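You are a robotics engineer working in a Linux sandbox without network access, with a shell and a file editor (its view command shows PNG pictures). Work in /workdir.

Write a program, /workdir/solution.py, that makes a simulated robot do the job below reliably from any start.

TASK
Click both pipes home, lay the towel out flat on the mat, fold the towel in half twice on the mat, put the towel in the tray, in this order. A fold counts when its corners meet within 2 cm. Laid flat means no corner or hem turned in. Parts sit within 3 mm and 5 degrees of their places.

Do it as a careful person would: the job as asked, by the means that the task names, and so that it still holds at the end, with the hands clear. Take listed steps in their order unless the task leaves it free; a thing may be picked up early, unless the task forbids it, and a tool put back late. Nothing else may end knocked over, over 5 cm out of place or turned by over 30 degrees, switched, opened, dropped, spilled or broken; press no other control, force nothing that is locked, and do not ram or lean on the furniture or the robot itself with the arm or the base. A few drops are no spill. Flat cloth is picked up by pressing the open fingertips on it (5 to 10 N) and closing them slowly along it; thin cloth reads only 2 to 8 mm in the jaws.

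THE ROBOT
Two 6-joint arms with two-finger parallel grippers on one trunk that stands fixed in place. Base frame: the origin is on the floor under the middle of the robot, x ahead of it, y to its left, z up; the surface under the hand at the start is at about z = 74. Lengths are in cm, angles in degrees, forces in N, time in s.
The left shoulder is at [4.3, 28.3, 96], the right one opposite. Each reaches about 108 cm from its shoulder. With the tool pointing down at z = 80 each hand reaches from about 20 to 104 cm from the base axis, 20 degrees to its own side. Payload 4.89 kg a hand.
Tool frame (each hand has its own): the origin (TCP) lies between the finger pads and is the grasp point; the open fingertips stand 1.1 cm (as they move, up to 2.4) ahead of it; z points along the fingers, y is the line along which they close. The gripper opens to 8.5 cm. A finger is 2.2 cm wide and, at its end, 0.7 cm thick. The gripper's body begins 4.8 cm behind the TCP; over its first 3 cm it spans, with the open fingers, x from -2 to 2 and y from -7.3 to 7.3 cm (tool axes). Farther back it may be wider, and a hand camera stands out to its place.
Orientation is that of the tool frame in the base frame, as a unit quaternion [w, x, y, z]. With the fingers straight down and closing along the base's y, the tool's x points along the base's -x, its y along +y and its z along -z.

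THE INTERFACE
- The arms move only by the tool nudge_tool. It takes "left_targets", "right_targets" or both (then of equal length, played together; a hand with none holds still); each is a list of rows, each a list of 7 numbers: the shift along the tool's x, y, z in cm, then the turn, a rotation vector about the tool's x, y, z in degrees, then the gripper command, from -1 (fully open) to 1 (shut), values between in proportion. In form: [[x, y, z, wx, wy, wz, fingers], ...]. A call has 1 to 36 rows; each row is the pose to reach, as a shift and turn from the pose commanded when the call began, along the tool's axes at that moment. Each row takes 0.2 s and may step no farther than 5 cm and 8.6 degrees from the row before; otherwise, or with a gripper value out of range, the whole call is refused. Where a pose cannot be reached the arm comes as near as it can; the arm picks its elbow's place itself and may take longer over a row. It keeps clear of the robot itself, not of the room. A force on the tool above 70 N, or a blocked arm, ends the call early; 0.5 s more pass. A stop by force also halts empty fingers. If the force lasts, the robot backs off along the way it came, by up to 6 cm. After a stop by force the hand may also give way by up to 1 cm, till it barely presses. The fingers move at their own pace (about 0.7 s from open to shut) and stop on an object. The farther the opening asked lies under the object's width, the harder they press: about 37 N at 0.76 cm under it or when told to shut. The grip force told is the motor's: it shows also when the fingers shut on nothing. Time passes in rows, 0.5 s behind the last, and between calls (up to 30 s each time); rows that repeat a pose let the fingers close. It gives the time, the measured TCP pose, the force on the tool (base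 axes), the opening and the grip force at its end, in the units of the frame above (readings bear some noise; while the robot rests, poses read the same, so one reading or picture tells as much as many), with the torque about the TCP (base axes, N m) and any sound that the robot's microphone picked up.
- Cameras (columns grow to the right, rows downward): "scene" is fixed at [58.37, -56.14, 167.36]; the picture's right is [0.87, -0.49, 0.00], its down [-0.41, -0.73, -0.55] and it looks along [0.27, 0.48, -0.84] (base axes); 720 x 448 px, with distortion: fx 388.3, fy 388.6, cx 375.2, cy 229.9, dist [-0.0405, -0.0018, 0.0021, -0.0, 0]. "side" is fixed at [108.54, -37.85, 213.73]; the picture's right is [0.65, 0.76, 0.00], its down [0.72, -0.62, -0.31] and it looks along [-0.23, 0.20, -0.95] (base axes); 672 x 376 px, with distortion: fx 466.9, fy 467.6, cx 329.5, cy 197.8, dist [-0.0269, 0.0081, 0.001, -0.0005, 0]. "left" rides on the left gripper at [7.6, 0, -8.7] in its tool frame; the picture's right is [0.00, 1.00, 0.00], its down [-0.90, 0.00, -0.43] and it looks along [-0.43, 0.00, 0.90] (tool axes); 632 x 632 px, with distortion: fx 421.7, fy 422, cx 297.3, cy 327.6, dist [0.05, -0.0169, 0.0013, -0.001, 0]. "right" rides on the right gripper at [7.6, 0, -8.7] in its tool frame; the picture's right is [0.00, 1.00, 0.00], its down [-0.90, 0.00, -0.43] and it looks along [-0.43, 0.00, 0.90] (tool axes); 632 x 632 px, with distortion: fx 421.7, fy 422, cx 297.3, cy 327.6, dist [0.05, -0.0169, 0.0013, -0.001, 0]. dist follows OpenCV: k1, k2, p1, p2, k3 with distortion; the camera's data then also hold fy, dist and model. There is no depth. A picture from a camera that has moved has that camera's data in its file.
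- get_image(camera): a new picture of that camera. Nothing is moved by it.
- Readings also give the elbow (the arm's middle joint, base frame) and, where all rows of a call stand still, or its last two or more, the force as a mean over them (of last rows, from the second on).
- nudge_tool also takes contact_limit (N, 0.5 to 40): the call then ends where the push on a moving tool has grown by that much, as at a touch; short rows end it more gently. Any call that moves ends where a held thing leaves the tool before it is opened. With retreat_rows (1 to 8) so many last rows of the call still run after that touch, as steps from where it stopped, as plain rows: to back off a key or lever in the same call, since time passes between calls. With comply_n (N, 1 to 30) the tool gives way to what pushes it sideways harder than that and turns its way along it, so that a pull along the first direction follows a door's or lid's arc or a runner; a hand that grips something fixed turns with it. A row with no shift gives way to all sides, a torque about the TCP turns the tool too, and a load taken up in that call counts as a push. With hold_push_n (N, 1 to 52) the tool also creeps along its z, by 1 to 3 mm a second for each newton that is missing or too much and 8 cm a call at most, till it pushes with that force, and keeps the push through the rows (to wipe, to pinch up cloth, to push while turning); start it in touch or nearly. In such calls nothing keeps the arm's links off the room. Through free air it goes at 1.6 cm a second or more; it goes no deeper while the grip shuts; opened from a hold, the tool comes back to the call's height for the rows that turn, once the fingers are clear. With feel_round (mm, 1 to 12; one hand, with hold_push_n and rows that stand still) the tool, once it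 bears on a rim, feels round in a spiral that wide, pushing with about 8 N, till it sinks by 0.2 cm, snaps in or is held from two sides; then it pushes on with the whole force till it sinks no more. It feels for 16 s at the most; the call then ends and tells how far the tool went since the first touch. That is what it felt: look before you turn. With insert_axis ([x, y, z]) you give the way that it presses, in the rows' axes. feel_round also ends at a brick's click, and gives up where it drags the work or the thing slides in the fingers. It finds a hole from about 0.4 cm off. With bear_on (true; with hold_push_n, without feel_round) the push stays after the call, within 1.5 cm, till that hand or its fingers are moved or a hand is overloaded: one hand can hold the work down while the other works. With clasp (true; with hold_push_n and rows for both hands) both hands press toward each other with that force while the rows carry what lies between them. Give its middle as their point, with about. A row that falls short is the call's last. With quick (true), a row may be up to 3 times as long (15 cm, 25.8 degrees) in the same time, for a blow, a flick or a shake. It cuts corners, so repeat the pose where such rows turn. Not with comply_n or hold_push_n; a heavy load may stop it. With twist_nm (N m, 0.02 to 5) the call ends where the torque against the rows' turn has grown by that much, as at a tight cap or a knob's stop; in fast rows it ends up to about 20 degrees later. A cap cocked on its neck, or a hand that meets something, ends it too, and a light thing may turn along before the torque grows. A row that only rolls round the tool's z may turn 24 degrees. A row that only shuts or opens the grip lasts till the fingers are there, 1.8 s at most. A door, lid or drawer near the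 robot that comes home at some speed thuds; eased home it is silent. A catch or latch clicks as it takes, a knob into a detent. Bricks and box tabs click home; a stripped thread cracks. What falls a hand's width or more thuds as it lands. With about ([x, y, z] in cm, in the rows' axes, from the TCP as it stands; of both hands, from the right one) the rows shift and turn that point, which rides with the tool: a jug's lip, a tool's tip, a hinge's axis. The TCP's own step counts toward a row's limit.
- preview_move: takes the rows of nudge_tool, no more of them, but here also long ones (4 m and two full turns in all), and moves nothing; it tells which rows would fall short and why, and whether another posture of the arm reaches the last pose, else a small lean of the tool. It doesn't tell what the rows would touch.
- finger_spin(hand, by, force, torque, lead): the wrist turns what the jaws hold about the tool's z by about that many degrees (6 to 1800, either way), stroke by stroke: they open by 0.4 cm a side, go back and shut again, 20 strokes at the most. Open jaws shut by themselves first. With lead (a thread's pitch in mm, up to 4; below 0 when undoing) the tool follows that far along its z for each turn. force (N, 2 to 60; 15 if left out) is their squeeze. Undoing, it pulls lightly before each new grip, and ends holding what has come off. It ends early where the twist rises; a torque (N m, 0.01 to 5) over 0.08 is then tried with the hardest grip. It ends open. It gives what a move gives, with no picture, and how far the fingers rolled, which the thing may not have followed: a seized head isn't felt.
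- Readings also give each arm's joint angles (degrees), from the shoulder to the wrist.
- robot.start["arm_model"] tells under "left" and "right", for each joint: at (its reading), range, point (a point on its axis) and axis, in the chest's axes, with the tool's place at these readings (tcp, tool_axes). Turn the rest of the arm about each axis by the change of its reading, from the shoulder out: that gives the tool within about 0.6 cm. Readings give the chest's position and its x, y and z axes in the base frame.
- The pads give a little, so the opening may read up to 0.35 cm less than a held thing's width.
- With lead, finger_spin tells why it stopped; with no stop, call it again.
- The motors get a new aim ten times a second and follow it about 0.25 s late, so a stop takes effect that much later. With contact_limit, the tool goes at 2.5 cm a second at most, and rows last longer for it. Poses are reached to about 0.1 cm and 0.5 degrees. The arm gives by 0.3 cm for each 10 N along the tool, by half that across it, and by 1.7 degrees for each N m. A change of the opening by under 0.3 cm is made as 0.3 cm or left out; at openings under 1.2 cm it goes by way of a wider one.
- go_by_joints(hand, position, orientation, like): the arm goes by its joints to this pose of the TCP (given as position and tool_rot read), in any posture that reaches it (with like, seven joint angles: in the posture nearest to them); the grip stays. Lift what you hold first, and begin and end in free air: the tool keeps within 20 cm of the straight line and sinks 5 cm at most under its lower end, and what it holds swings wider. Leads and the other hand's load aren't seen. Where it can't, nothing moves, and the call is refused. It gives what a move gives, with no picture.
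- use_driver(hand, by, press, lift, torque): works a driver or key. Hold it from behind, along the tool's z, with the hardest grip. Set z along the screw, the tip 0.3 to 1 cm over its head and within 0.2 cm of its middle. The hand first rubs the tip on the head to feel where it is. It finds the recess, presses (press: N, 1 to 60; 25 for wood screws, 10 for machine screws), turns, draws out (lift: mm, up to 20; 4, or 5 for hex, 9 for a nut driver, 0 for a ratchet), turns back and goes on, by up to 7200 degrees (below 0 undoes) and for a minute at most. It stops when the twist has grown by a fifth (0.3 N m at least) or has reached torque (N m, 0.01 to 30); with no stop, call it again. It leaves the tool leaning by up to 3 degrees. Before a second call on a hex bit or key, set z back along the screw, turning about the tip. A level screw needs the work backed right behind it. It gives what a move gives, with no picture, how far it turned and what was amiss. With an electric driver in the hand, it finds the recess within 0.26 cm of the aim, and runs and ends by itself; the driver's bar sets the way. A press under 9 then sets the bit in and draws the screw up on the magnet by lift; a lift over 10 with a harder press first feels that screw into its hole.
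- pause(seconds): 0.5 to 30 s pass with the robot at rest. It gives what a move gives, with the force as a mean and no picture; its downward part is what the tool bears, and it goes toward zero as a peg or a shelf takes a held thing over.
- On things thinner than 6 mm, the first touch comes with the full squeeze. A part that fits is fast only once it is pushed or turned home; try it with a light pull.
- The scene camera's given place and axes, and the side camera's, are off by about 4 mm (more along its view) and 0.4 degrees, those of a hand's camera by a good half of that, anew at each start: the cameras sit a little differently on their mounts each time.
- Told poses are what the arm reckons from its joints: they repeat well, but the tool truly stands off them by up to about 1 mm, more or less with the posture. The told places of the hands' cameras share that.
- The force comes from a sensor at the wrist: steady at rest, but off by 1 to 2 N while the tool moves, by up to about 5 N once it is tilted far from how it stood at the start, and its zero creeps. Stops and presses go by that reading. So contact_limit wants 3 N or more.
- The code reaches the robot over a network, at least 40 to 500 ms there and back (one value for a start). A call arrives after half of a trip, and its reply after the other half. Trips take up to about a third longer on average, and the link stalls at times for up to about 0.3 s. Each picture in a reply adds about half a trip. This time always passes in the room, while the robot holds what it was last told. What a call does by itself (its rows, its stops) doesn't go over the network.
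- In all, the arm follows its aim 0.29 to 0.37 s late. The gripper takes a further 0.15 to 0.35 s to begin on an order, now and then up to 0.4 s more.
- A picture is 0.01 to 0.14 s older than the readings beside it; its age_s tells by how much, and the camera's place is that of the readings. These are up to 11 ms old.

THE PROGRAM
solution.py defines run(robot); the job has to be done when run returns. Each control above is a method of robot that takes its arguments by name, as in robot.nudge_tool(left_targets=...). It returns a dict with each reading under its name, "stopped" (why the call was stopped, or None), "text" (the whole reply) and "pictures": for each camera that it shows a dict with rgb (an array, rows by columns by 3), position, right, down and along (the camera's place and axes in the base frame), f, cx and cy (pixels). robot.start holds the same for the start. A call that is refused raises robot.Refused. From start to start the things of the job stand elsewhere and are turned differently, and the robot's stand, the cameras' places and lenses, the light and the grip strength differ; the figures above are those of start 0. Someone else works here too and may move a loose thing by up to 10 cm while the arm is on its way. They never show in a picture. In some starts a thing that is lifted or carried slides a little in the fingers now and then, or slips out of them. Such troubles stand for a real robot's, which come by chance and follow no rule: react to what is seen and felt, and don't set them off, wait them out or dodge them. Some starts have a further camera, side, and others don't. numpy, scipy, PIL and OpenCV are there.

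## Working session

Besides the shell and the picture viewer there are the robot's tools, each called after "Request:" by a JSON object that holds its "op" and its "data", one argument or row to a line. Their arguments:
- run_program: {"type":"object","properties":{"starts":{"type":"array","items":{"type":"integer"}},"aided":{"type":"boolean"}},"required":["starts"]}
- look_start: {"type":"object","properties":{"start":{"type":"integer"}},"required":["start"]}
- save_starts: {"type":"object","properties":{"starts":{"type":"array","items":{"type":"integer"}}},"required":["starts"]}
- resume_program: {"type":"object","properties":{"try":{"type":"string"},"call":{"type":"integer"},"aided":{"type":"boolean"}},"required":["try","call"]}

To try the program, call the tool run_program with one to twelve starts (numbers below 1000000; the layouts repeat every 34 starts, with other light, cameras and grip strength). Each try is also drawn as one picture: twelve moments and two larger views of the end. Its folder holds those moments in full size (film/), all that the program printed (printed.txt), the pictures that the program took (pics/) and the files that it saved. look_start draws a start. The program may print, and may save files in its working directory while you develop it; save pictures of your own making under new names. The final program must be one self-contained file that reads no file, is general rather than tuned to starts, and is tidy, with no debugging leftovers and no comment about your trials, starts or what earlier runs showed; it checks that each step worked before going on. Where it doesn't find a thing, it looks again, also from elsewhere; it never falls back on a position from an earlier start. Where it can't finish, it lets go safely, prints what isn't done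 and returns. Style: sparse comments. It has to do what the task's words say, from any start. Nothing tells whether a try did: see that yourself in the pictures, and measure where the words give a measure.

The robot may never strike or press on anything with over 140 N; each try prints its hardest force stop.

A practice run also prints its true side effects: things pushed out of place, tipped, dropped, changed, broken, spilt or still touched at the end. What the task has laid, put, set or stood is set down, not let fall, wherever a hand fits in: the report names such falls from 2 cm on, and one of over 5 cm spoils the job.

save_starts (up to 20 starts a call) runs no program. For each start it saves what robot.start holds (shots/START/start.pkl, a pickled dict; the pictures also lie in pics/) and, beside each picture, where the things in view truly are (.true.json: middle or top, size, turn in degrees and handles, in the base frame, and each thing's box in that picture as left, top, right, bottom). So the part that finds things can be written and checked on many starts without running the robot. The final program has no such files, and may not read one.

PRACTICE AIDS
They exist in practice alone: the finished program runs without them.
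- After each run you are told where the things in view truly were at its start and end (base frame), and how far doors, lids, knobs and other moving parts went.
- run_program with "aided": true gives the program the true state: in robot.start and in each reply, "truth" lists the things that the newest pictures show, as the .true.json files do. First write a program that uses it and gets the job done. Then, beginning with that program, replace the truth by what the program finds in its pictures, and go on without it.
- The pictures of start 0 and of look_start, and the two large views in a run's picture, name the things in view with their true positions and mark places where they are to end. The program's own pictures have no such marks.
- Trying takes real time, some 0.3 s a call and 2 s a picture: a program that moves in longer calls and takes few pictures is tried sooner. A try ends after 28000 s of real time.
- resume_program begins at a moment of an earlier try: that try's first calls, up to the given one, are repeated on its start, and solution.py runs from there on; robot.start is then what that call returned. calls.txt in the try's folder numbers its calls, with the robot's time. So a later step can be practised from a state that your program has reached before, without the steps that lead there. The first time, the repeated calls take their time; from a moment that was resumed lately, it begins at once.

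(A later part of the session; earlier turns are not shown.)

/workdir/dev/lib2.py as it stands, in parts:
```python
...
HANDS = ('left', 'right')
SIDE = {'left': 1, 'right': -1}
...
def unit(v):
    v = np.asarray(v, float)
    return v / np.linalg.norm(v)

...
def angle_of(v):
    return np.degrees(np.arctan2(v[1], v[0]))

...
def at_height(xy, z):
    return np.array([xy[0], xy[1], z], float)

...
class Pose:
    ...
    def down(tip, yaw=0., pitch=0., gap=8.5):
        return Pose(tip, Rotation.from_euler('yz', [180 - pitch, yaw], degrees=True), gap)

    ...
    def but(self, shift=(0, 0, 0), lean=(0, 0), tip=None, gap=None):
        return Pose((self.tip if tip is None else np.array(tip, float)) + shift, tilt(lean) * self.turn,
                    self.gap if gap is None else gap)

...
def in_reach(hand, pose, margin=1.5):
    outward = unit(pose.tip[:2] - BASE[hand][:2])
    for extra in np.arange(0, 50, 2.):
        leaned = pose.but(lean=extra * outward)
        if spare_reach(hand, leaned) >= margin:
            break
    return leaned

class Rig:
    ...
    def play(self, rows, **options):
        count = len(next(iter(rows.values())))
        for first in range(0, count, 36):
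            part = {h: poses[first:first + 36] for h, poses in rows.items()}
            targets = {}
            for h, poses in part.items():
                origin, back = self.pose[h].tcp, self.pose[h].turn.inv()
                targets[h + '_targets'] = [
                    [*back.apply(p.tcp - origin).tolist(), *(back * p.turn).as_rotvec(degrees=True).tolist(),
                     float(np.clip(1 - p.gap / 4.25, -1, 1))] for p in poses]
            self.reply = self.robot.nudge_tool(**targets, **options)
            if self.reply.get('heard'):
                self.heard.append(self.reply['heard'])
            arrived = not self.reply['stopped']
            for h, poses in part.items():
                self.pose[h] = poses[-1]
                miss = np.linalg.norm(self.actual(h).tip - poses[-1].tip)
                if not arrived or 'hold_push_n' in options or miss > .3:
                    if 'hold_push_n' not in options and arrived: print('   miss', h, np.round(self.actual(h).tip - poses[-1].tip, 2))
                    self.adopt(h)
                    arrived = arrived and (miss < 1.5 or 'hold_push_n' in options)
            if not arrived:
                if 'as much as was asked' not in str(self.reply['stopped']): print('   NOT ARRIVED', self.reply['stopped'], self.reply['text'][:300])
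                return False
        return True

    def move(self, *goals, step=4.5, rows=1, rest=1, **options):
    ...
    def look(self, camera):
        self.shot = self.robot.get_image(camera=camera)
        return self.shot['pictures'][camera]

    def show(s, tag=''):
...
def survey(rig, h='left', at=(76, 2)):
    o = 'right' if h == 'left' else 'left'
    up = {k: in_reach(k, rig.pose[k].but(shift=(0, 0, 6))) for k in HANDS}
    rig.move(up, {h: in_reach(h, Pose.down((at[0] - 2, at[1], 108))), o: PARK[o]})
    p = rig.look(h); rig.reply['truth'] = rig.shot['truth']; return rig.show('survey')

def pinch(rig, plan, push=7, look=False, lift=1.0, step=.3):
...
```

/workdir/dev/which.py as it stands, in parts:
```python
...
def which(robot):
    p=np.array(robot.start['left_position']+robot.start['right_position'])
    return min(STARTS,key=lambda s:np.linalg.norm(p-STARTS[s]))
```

View /workdir/runs/020_start2/film.png

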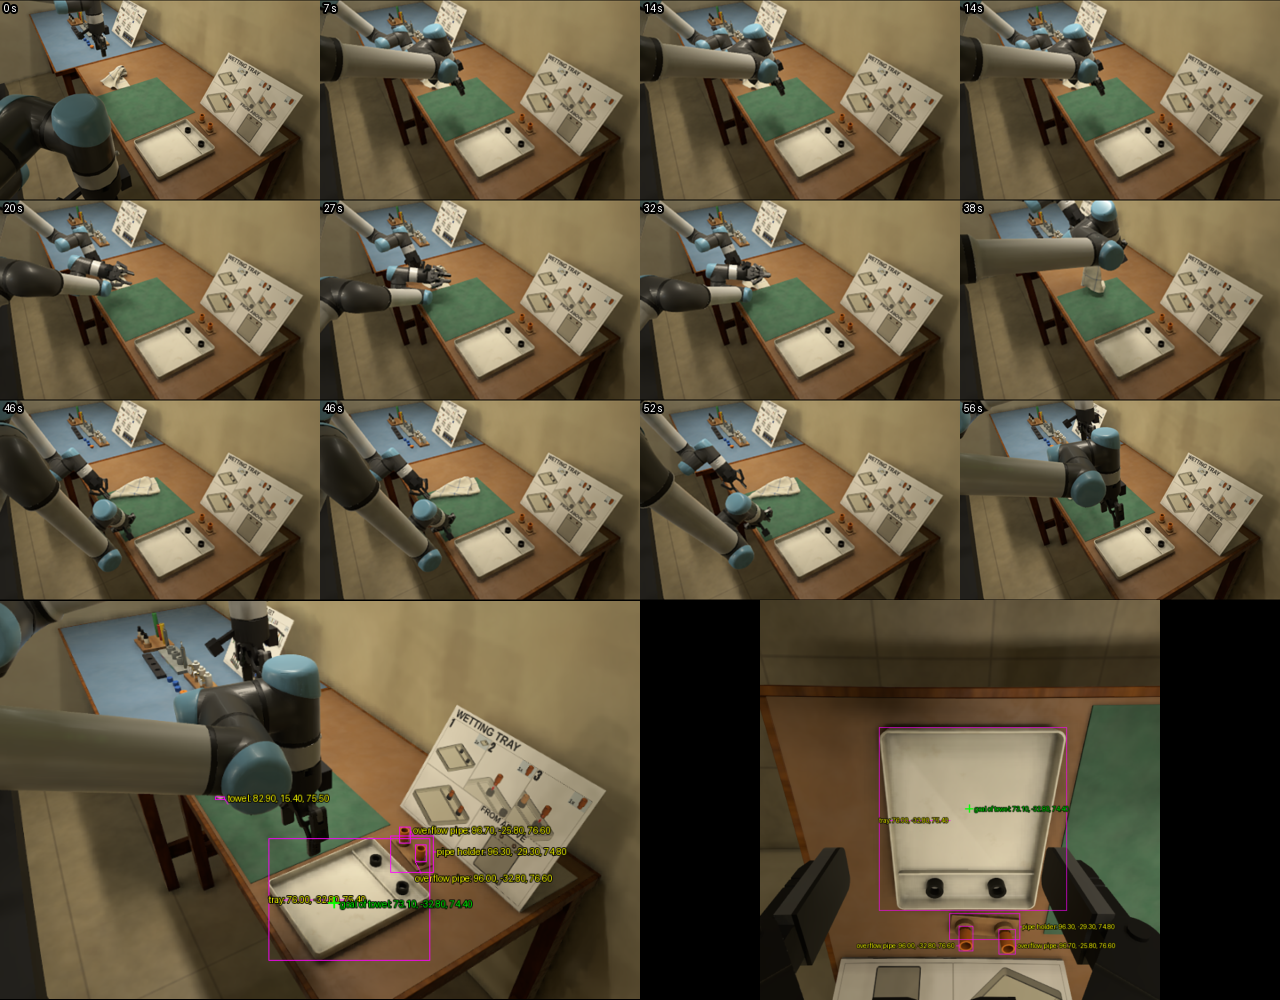

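View /workdir/dev/m.png

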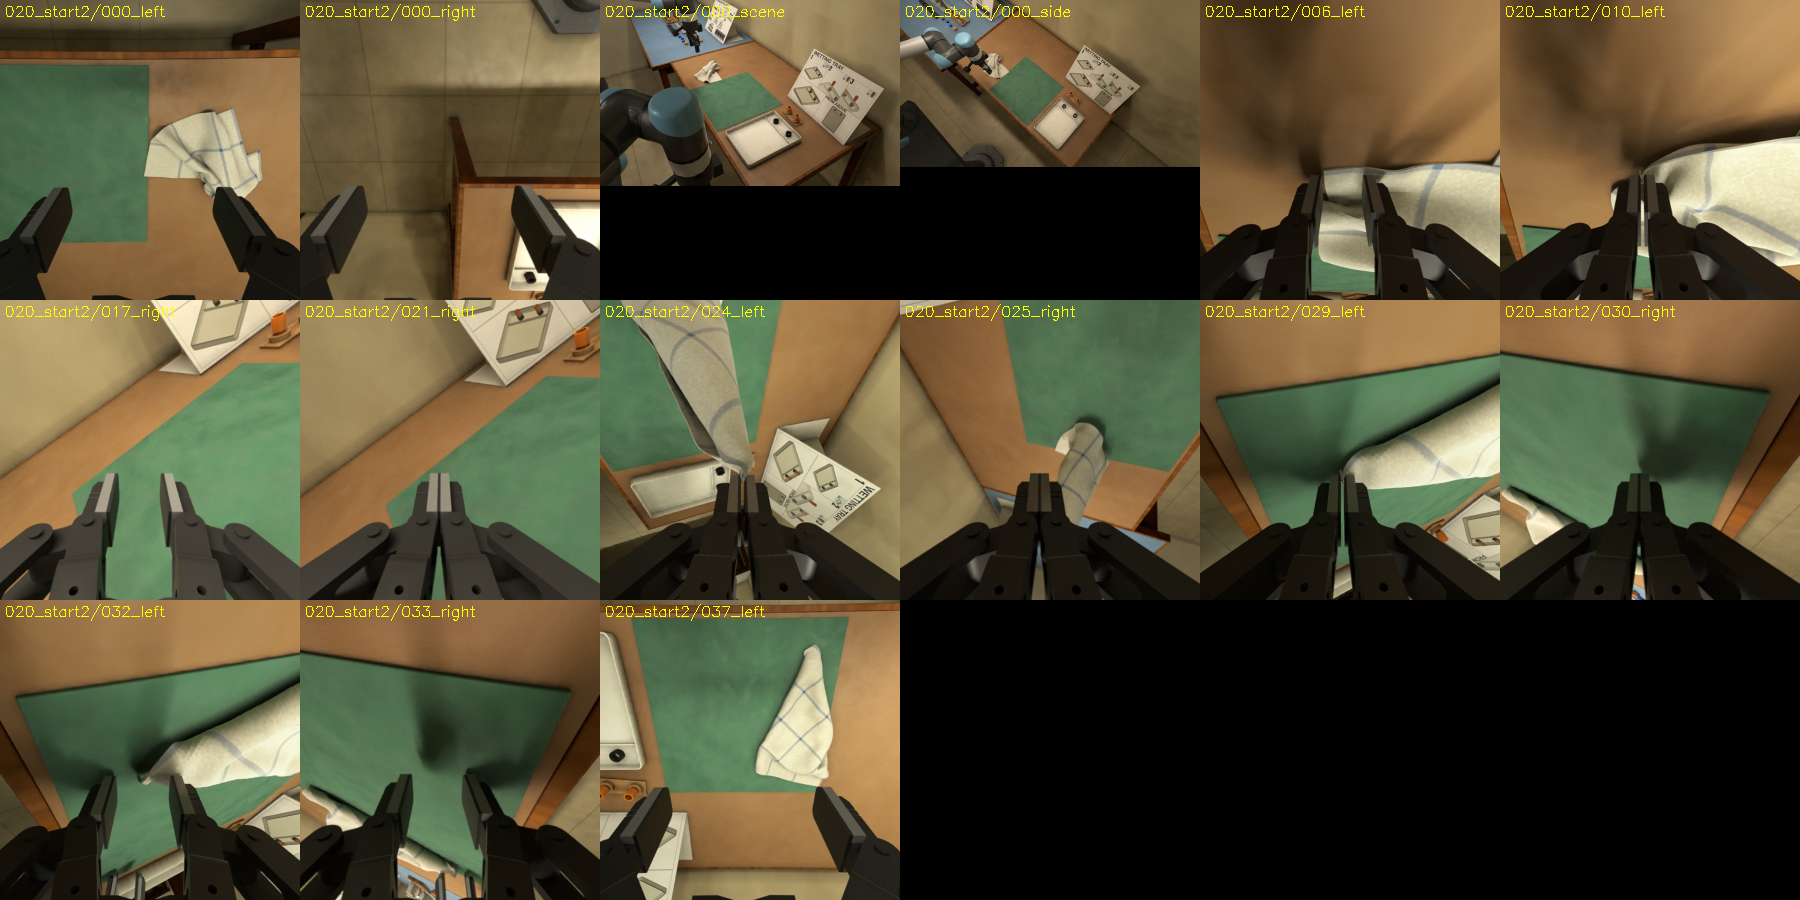

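```bash
cd /workdir; cat > dev/dog.py <<'EOF'
import os, threading
def _bark():
    print('WATCHDOG', flush=True); os._exit(3)
_dog = threading.Timer(WATCH, _bark); _dog.daemon = True; _dog.start()
EOF
cat > dev/mk.sh <<'EOF'
#!/bin/bash
# usage: mk.sh seconds files...
w=$1; shift
( echo "WATCH=$w"; cat /workdir/dev/dog.py; cat "$@" ) > /workdir/solution.py
python3 -m py_compile /workdir/solution.py && ! grep -n "while " /workdir/solution.py | grep -v '#' | grep -E "^\s*[0-9]+:\s*while "
EOF
chmod +x dev/mk.sh
sed -i "s/self.reply\['text'\]\[:300\]/''/" dev/lib2.py
cat > dev/e18.py <<'EOF'
def run(robot):
    rig = Rig(robot); k=which(robot)
    # rel yaw, gap, along side edge, along held edge, pitch
    L=[(90,2.6,1.3,1.2,25),(90,2.6,1.3,1.7,25),(90,3.2,2.1,1.5,25),(0,2.2,1.5,1.2,25),(135,2.6,1.0,1.0,0),(90,2.0,1.0,1.5,25),(0,2.4,1.2,1.0,25),(90,2.6,1.3,1.2,25)][k%8]
    R=[(0,3.2,1.0,2.1,18),(0,2.6,1.5,1.6,22),(0,3.2,1.6,2.1,22),(0,2.4,1.5,1.2,25),(0,3.2,1.0,2.1,18),(0,2.6,1.2,1.4,22),(0,2.4,1.2,1.0,25),(80,2.6,1.3,1.2,27)][k%8]
    V={'left':L,'right':R}; print(k,V)
    corner={'left':(np.array([66.4,36.3]),unit([.94,.35]),unit([.35,-.94])),'right':(np.array([79.9,20.9]),unit([.05,1]),unit([-1,.05]))}
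    rig.move({'left':Pose.down((68,36,90),0),'right':Pose.down((72,-10,92),0,15)})
    for h,(c,side,held) in corner.items():
        rel,gap,a,b,pitch=V[h]
        yaw=angle_of(side)-SIDE[h]*rel
        p=Pose.down(at_height(c+a*side+b*held,74.3),yaw,pitch,gap)
        if h=='right': rig.go(h,p.but(shift=(-2,-8,10)))
        pinch(rig,{h:p},look=True)
    span=18
    def at(x,z,lean,g=0,out=0):
        P={}
        for h in HANDS:
            rel,gap,a,b,pitch=V[h]
            p=Pose.down((x,1.7+SIDE[h]*(span/2+out),z),-SIDE[h]*rel,pitch*(rel>45),g).but(lean=(lean,0))
            P[h]=in_reach(h,p)
        return P
    def go(*ws,**k): rig.move(*ws,**k); return rig.show()
    go({'left':rig.pose['left'].but(shift=(2,-2,14)),'right':rig.pose['right'].but(shift=(-4,-7,14))},at(80,106,25),step=3,rest=2)
    span=30; go(at(80,106,25),step=.25,contact_limit=3,rest=0)
    span=rig.pose['left'].tip[1]-rig.pose['right'].tip[1]-.6; print('span',span)
    go(at(80,106,25))
    rig.look('left');rig.look('right')
    go(at(97,105,35),step=3,rest=3)
    go(at(93,100,30),at(73,83,25),at(66,76.5,25),at(64.5,75.4,25),step=2.5)
    rig.look('left');rig.look('right')
    go(at(64,75.4,25,3,.8),rows=4,rest=2)
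    rig.look('left');rig.look('right')
    go(at(62.5,80,25,3,1.5))
    survey(rig)
EOF
dev/mk.sh 900 dev/lib2.py dev/which.py dev/e18.py
```

```text
(no output)
```

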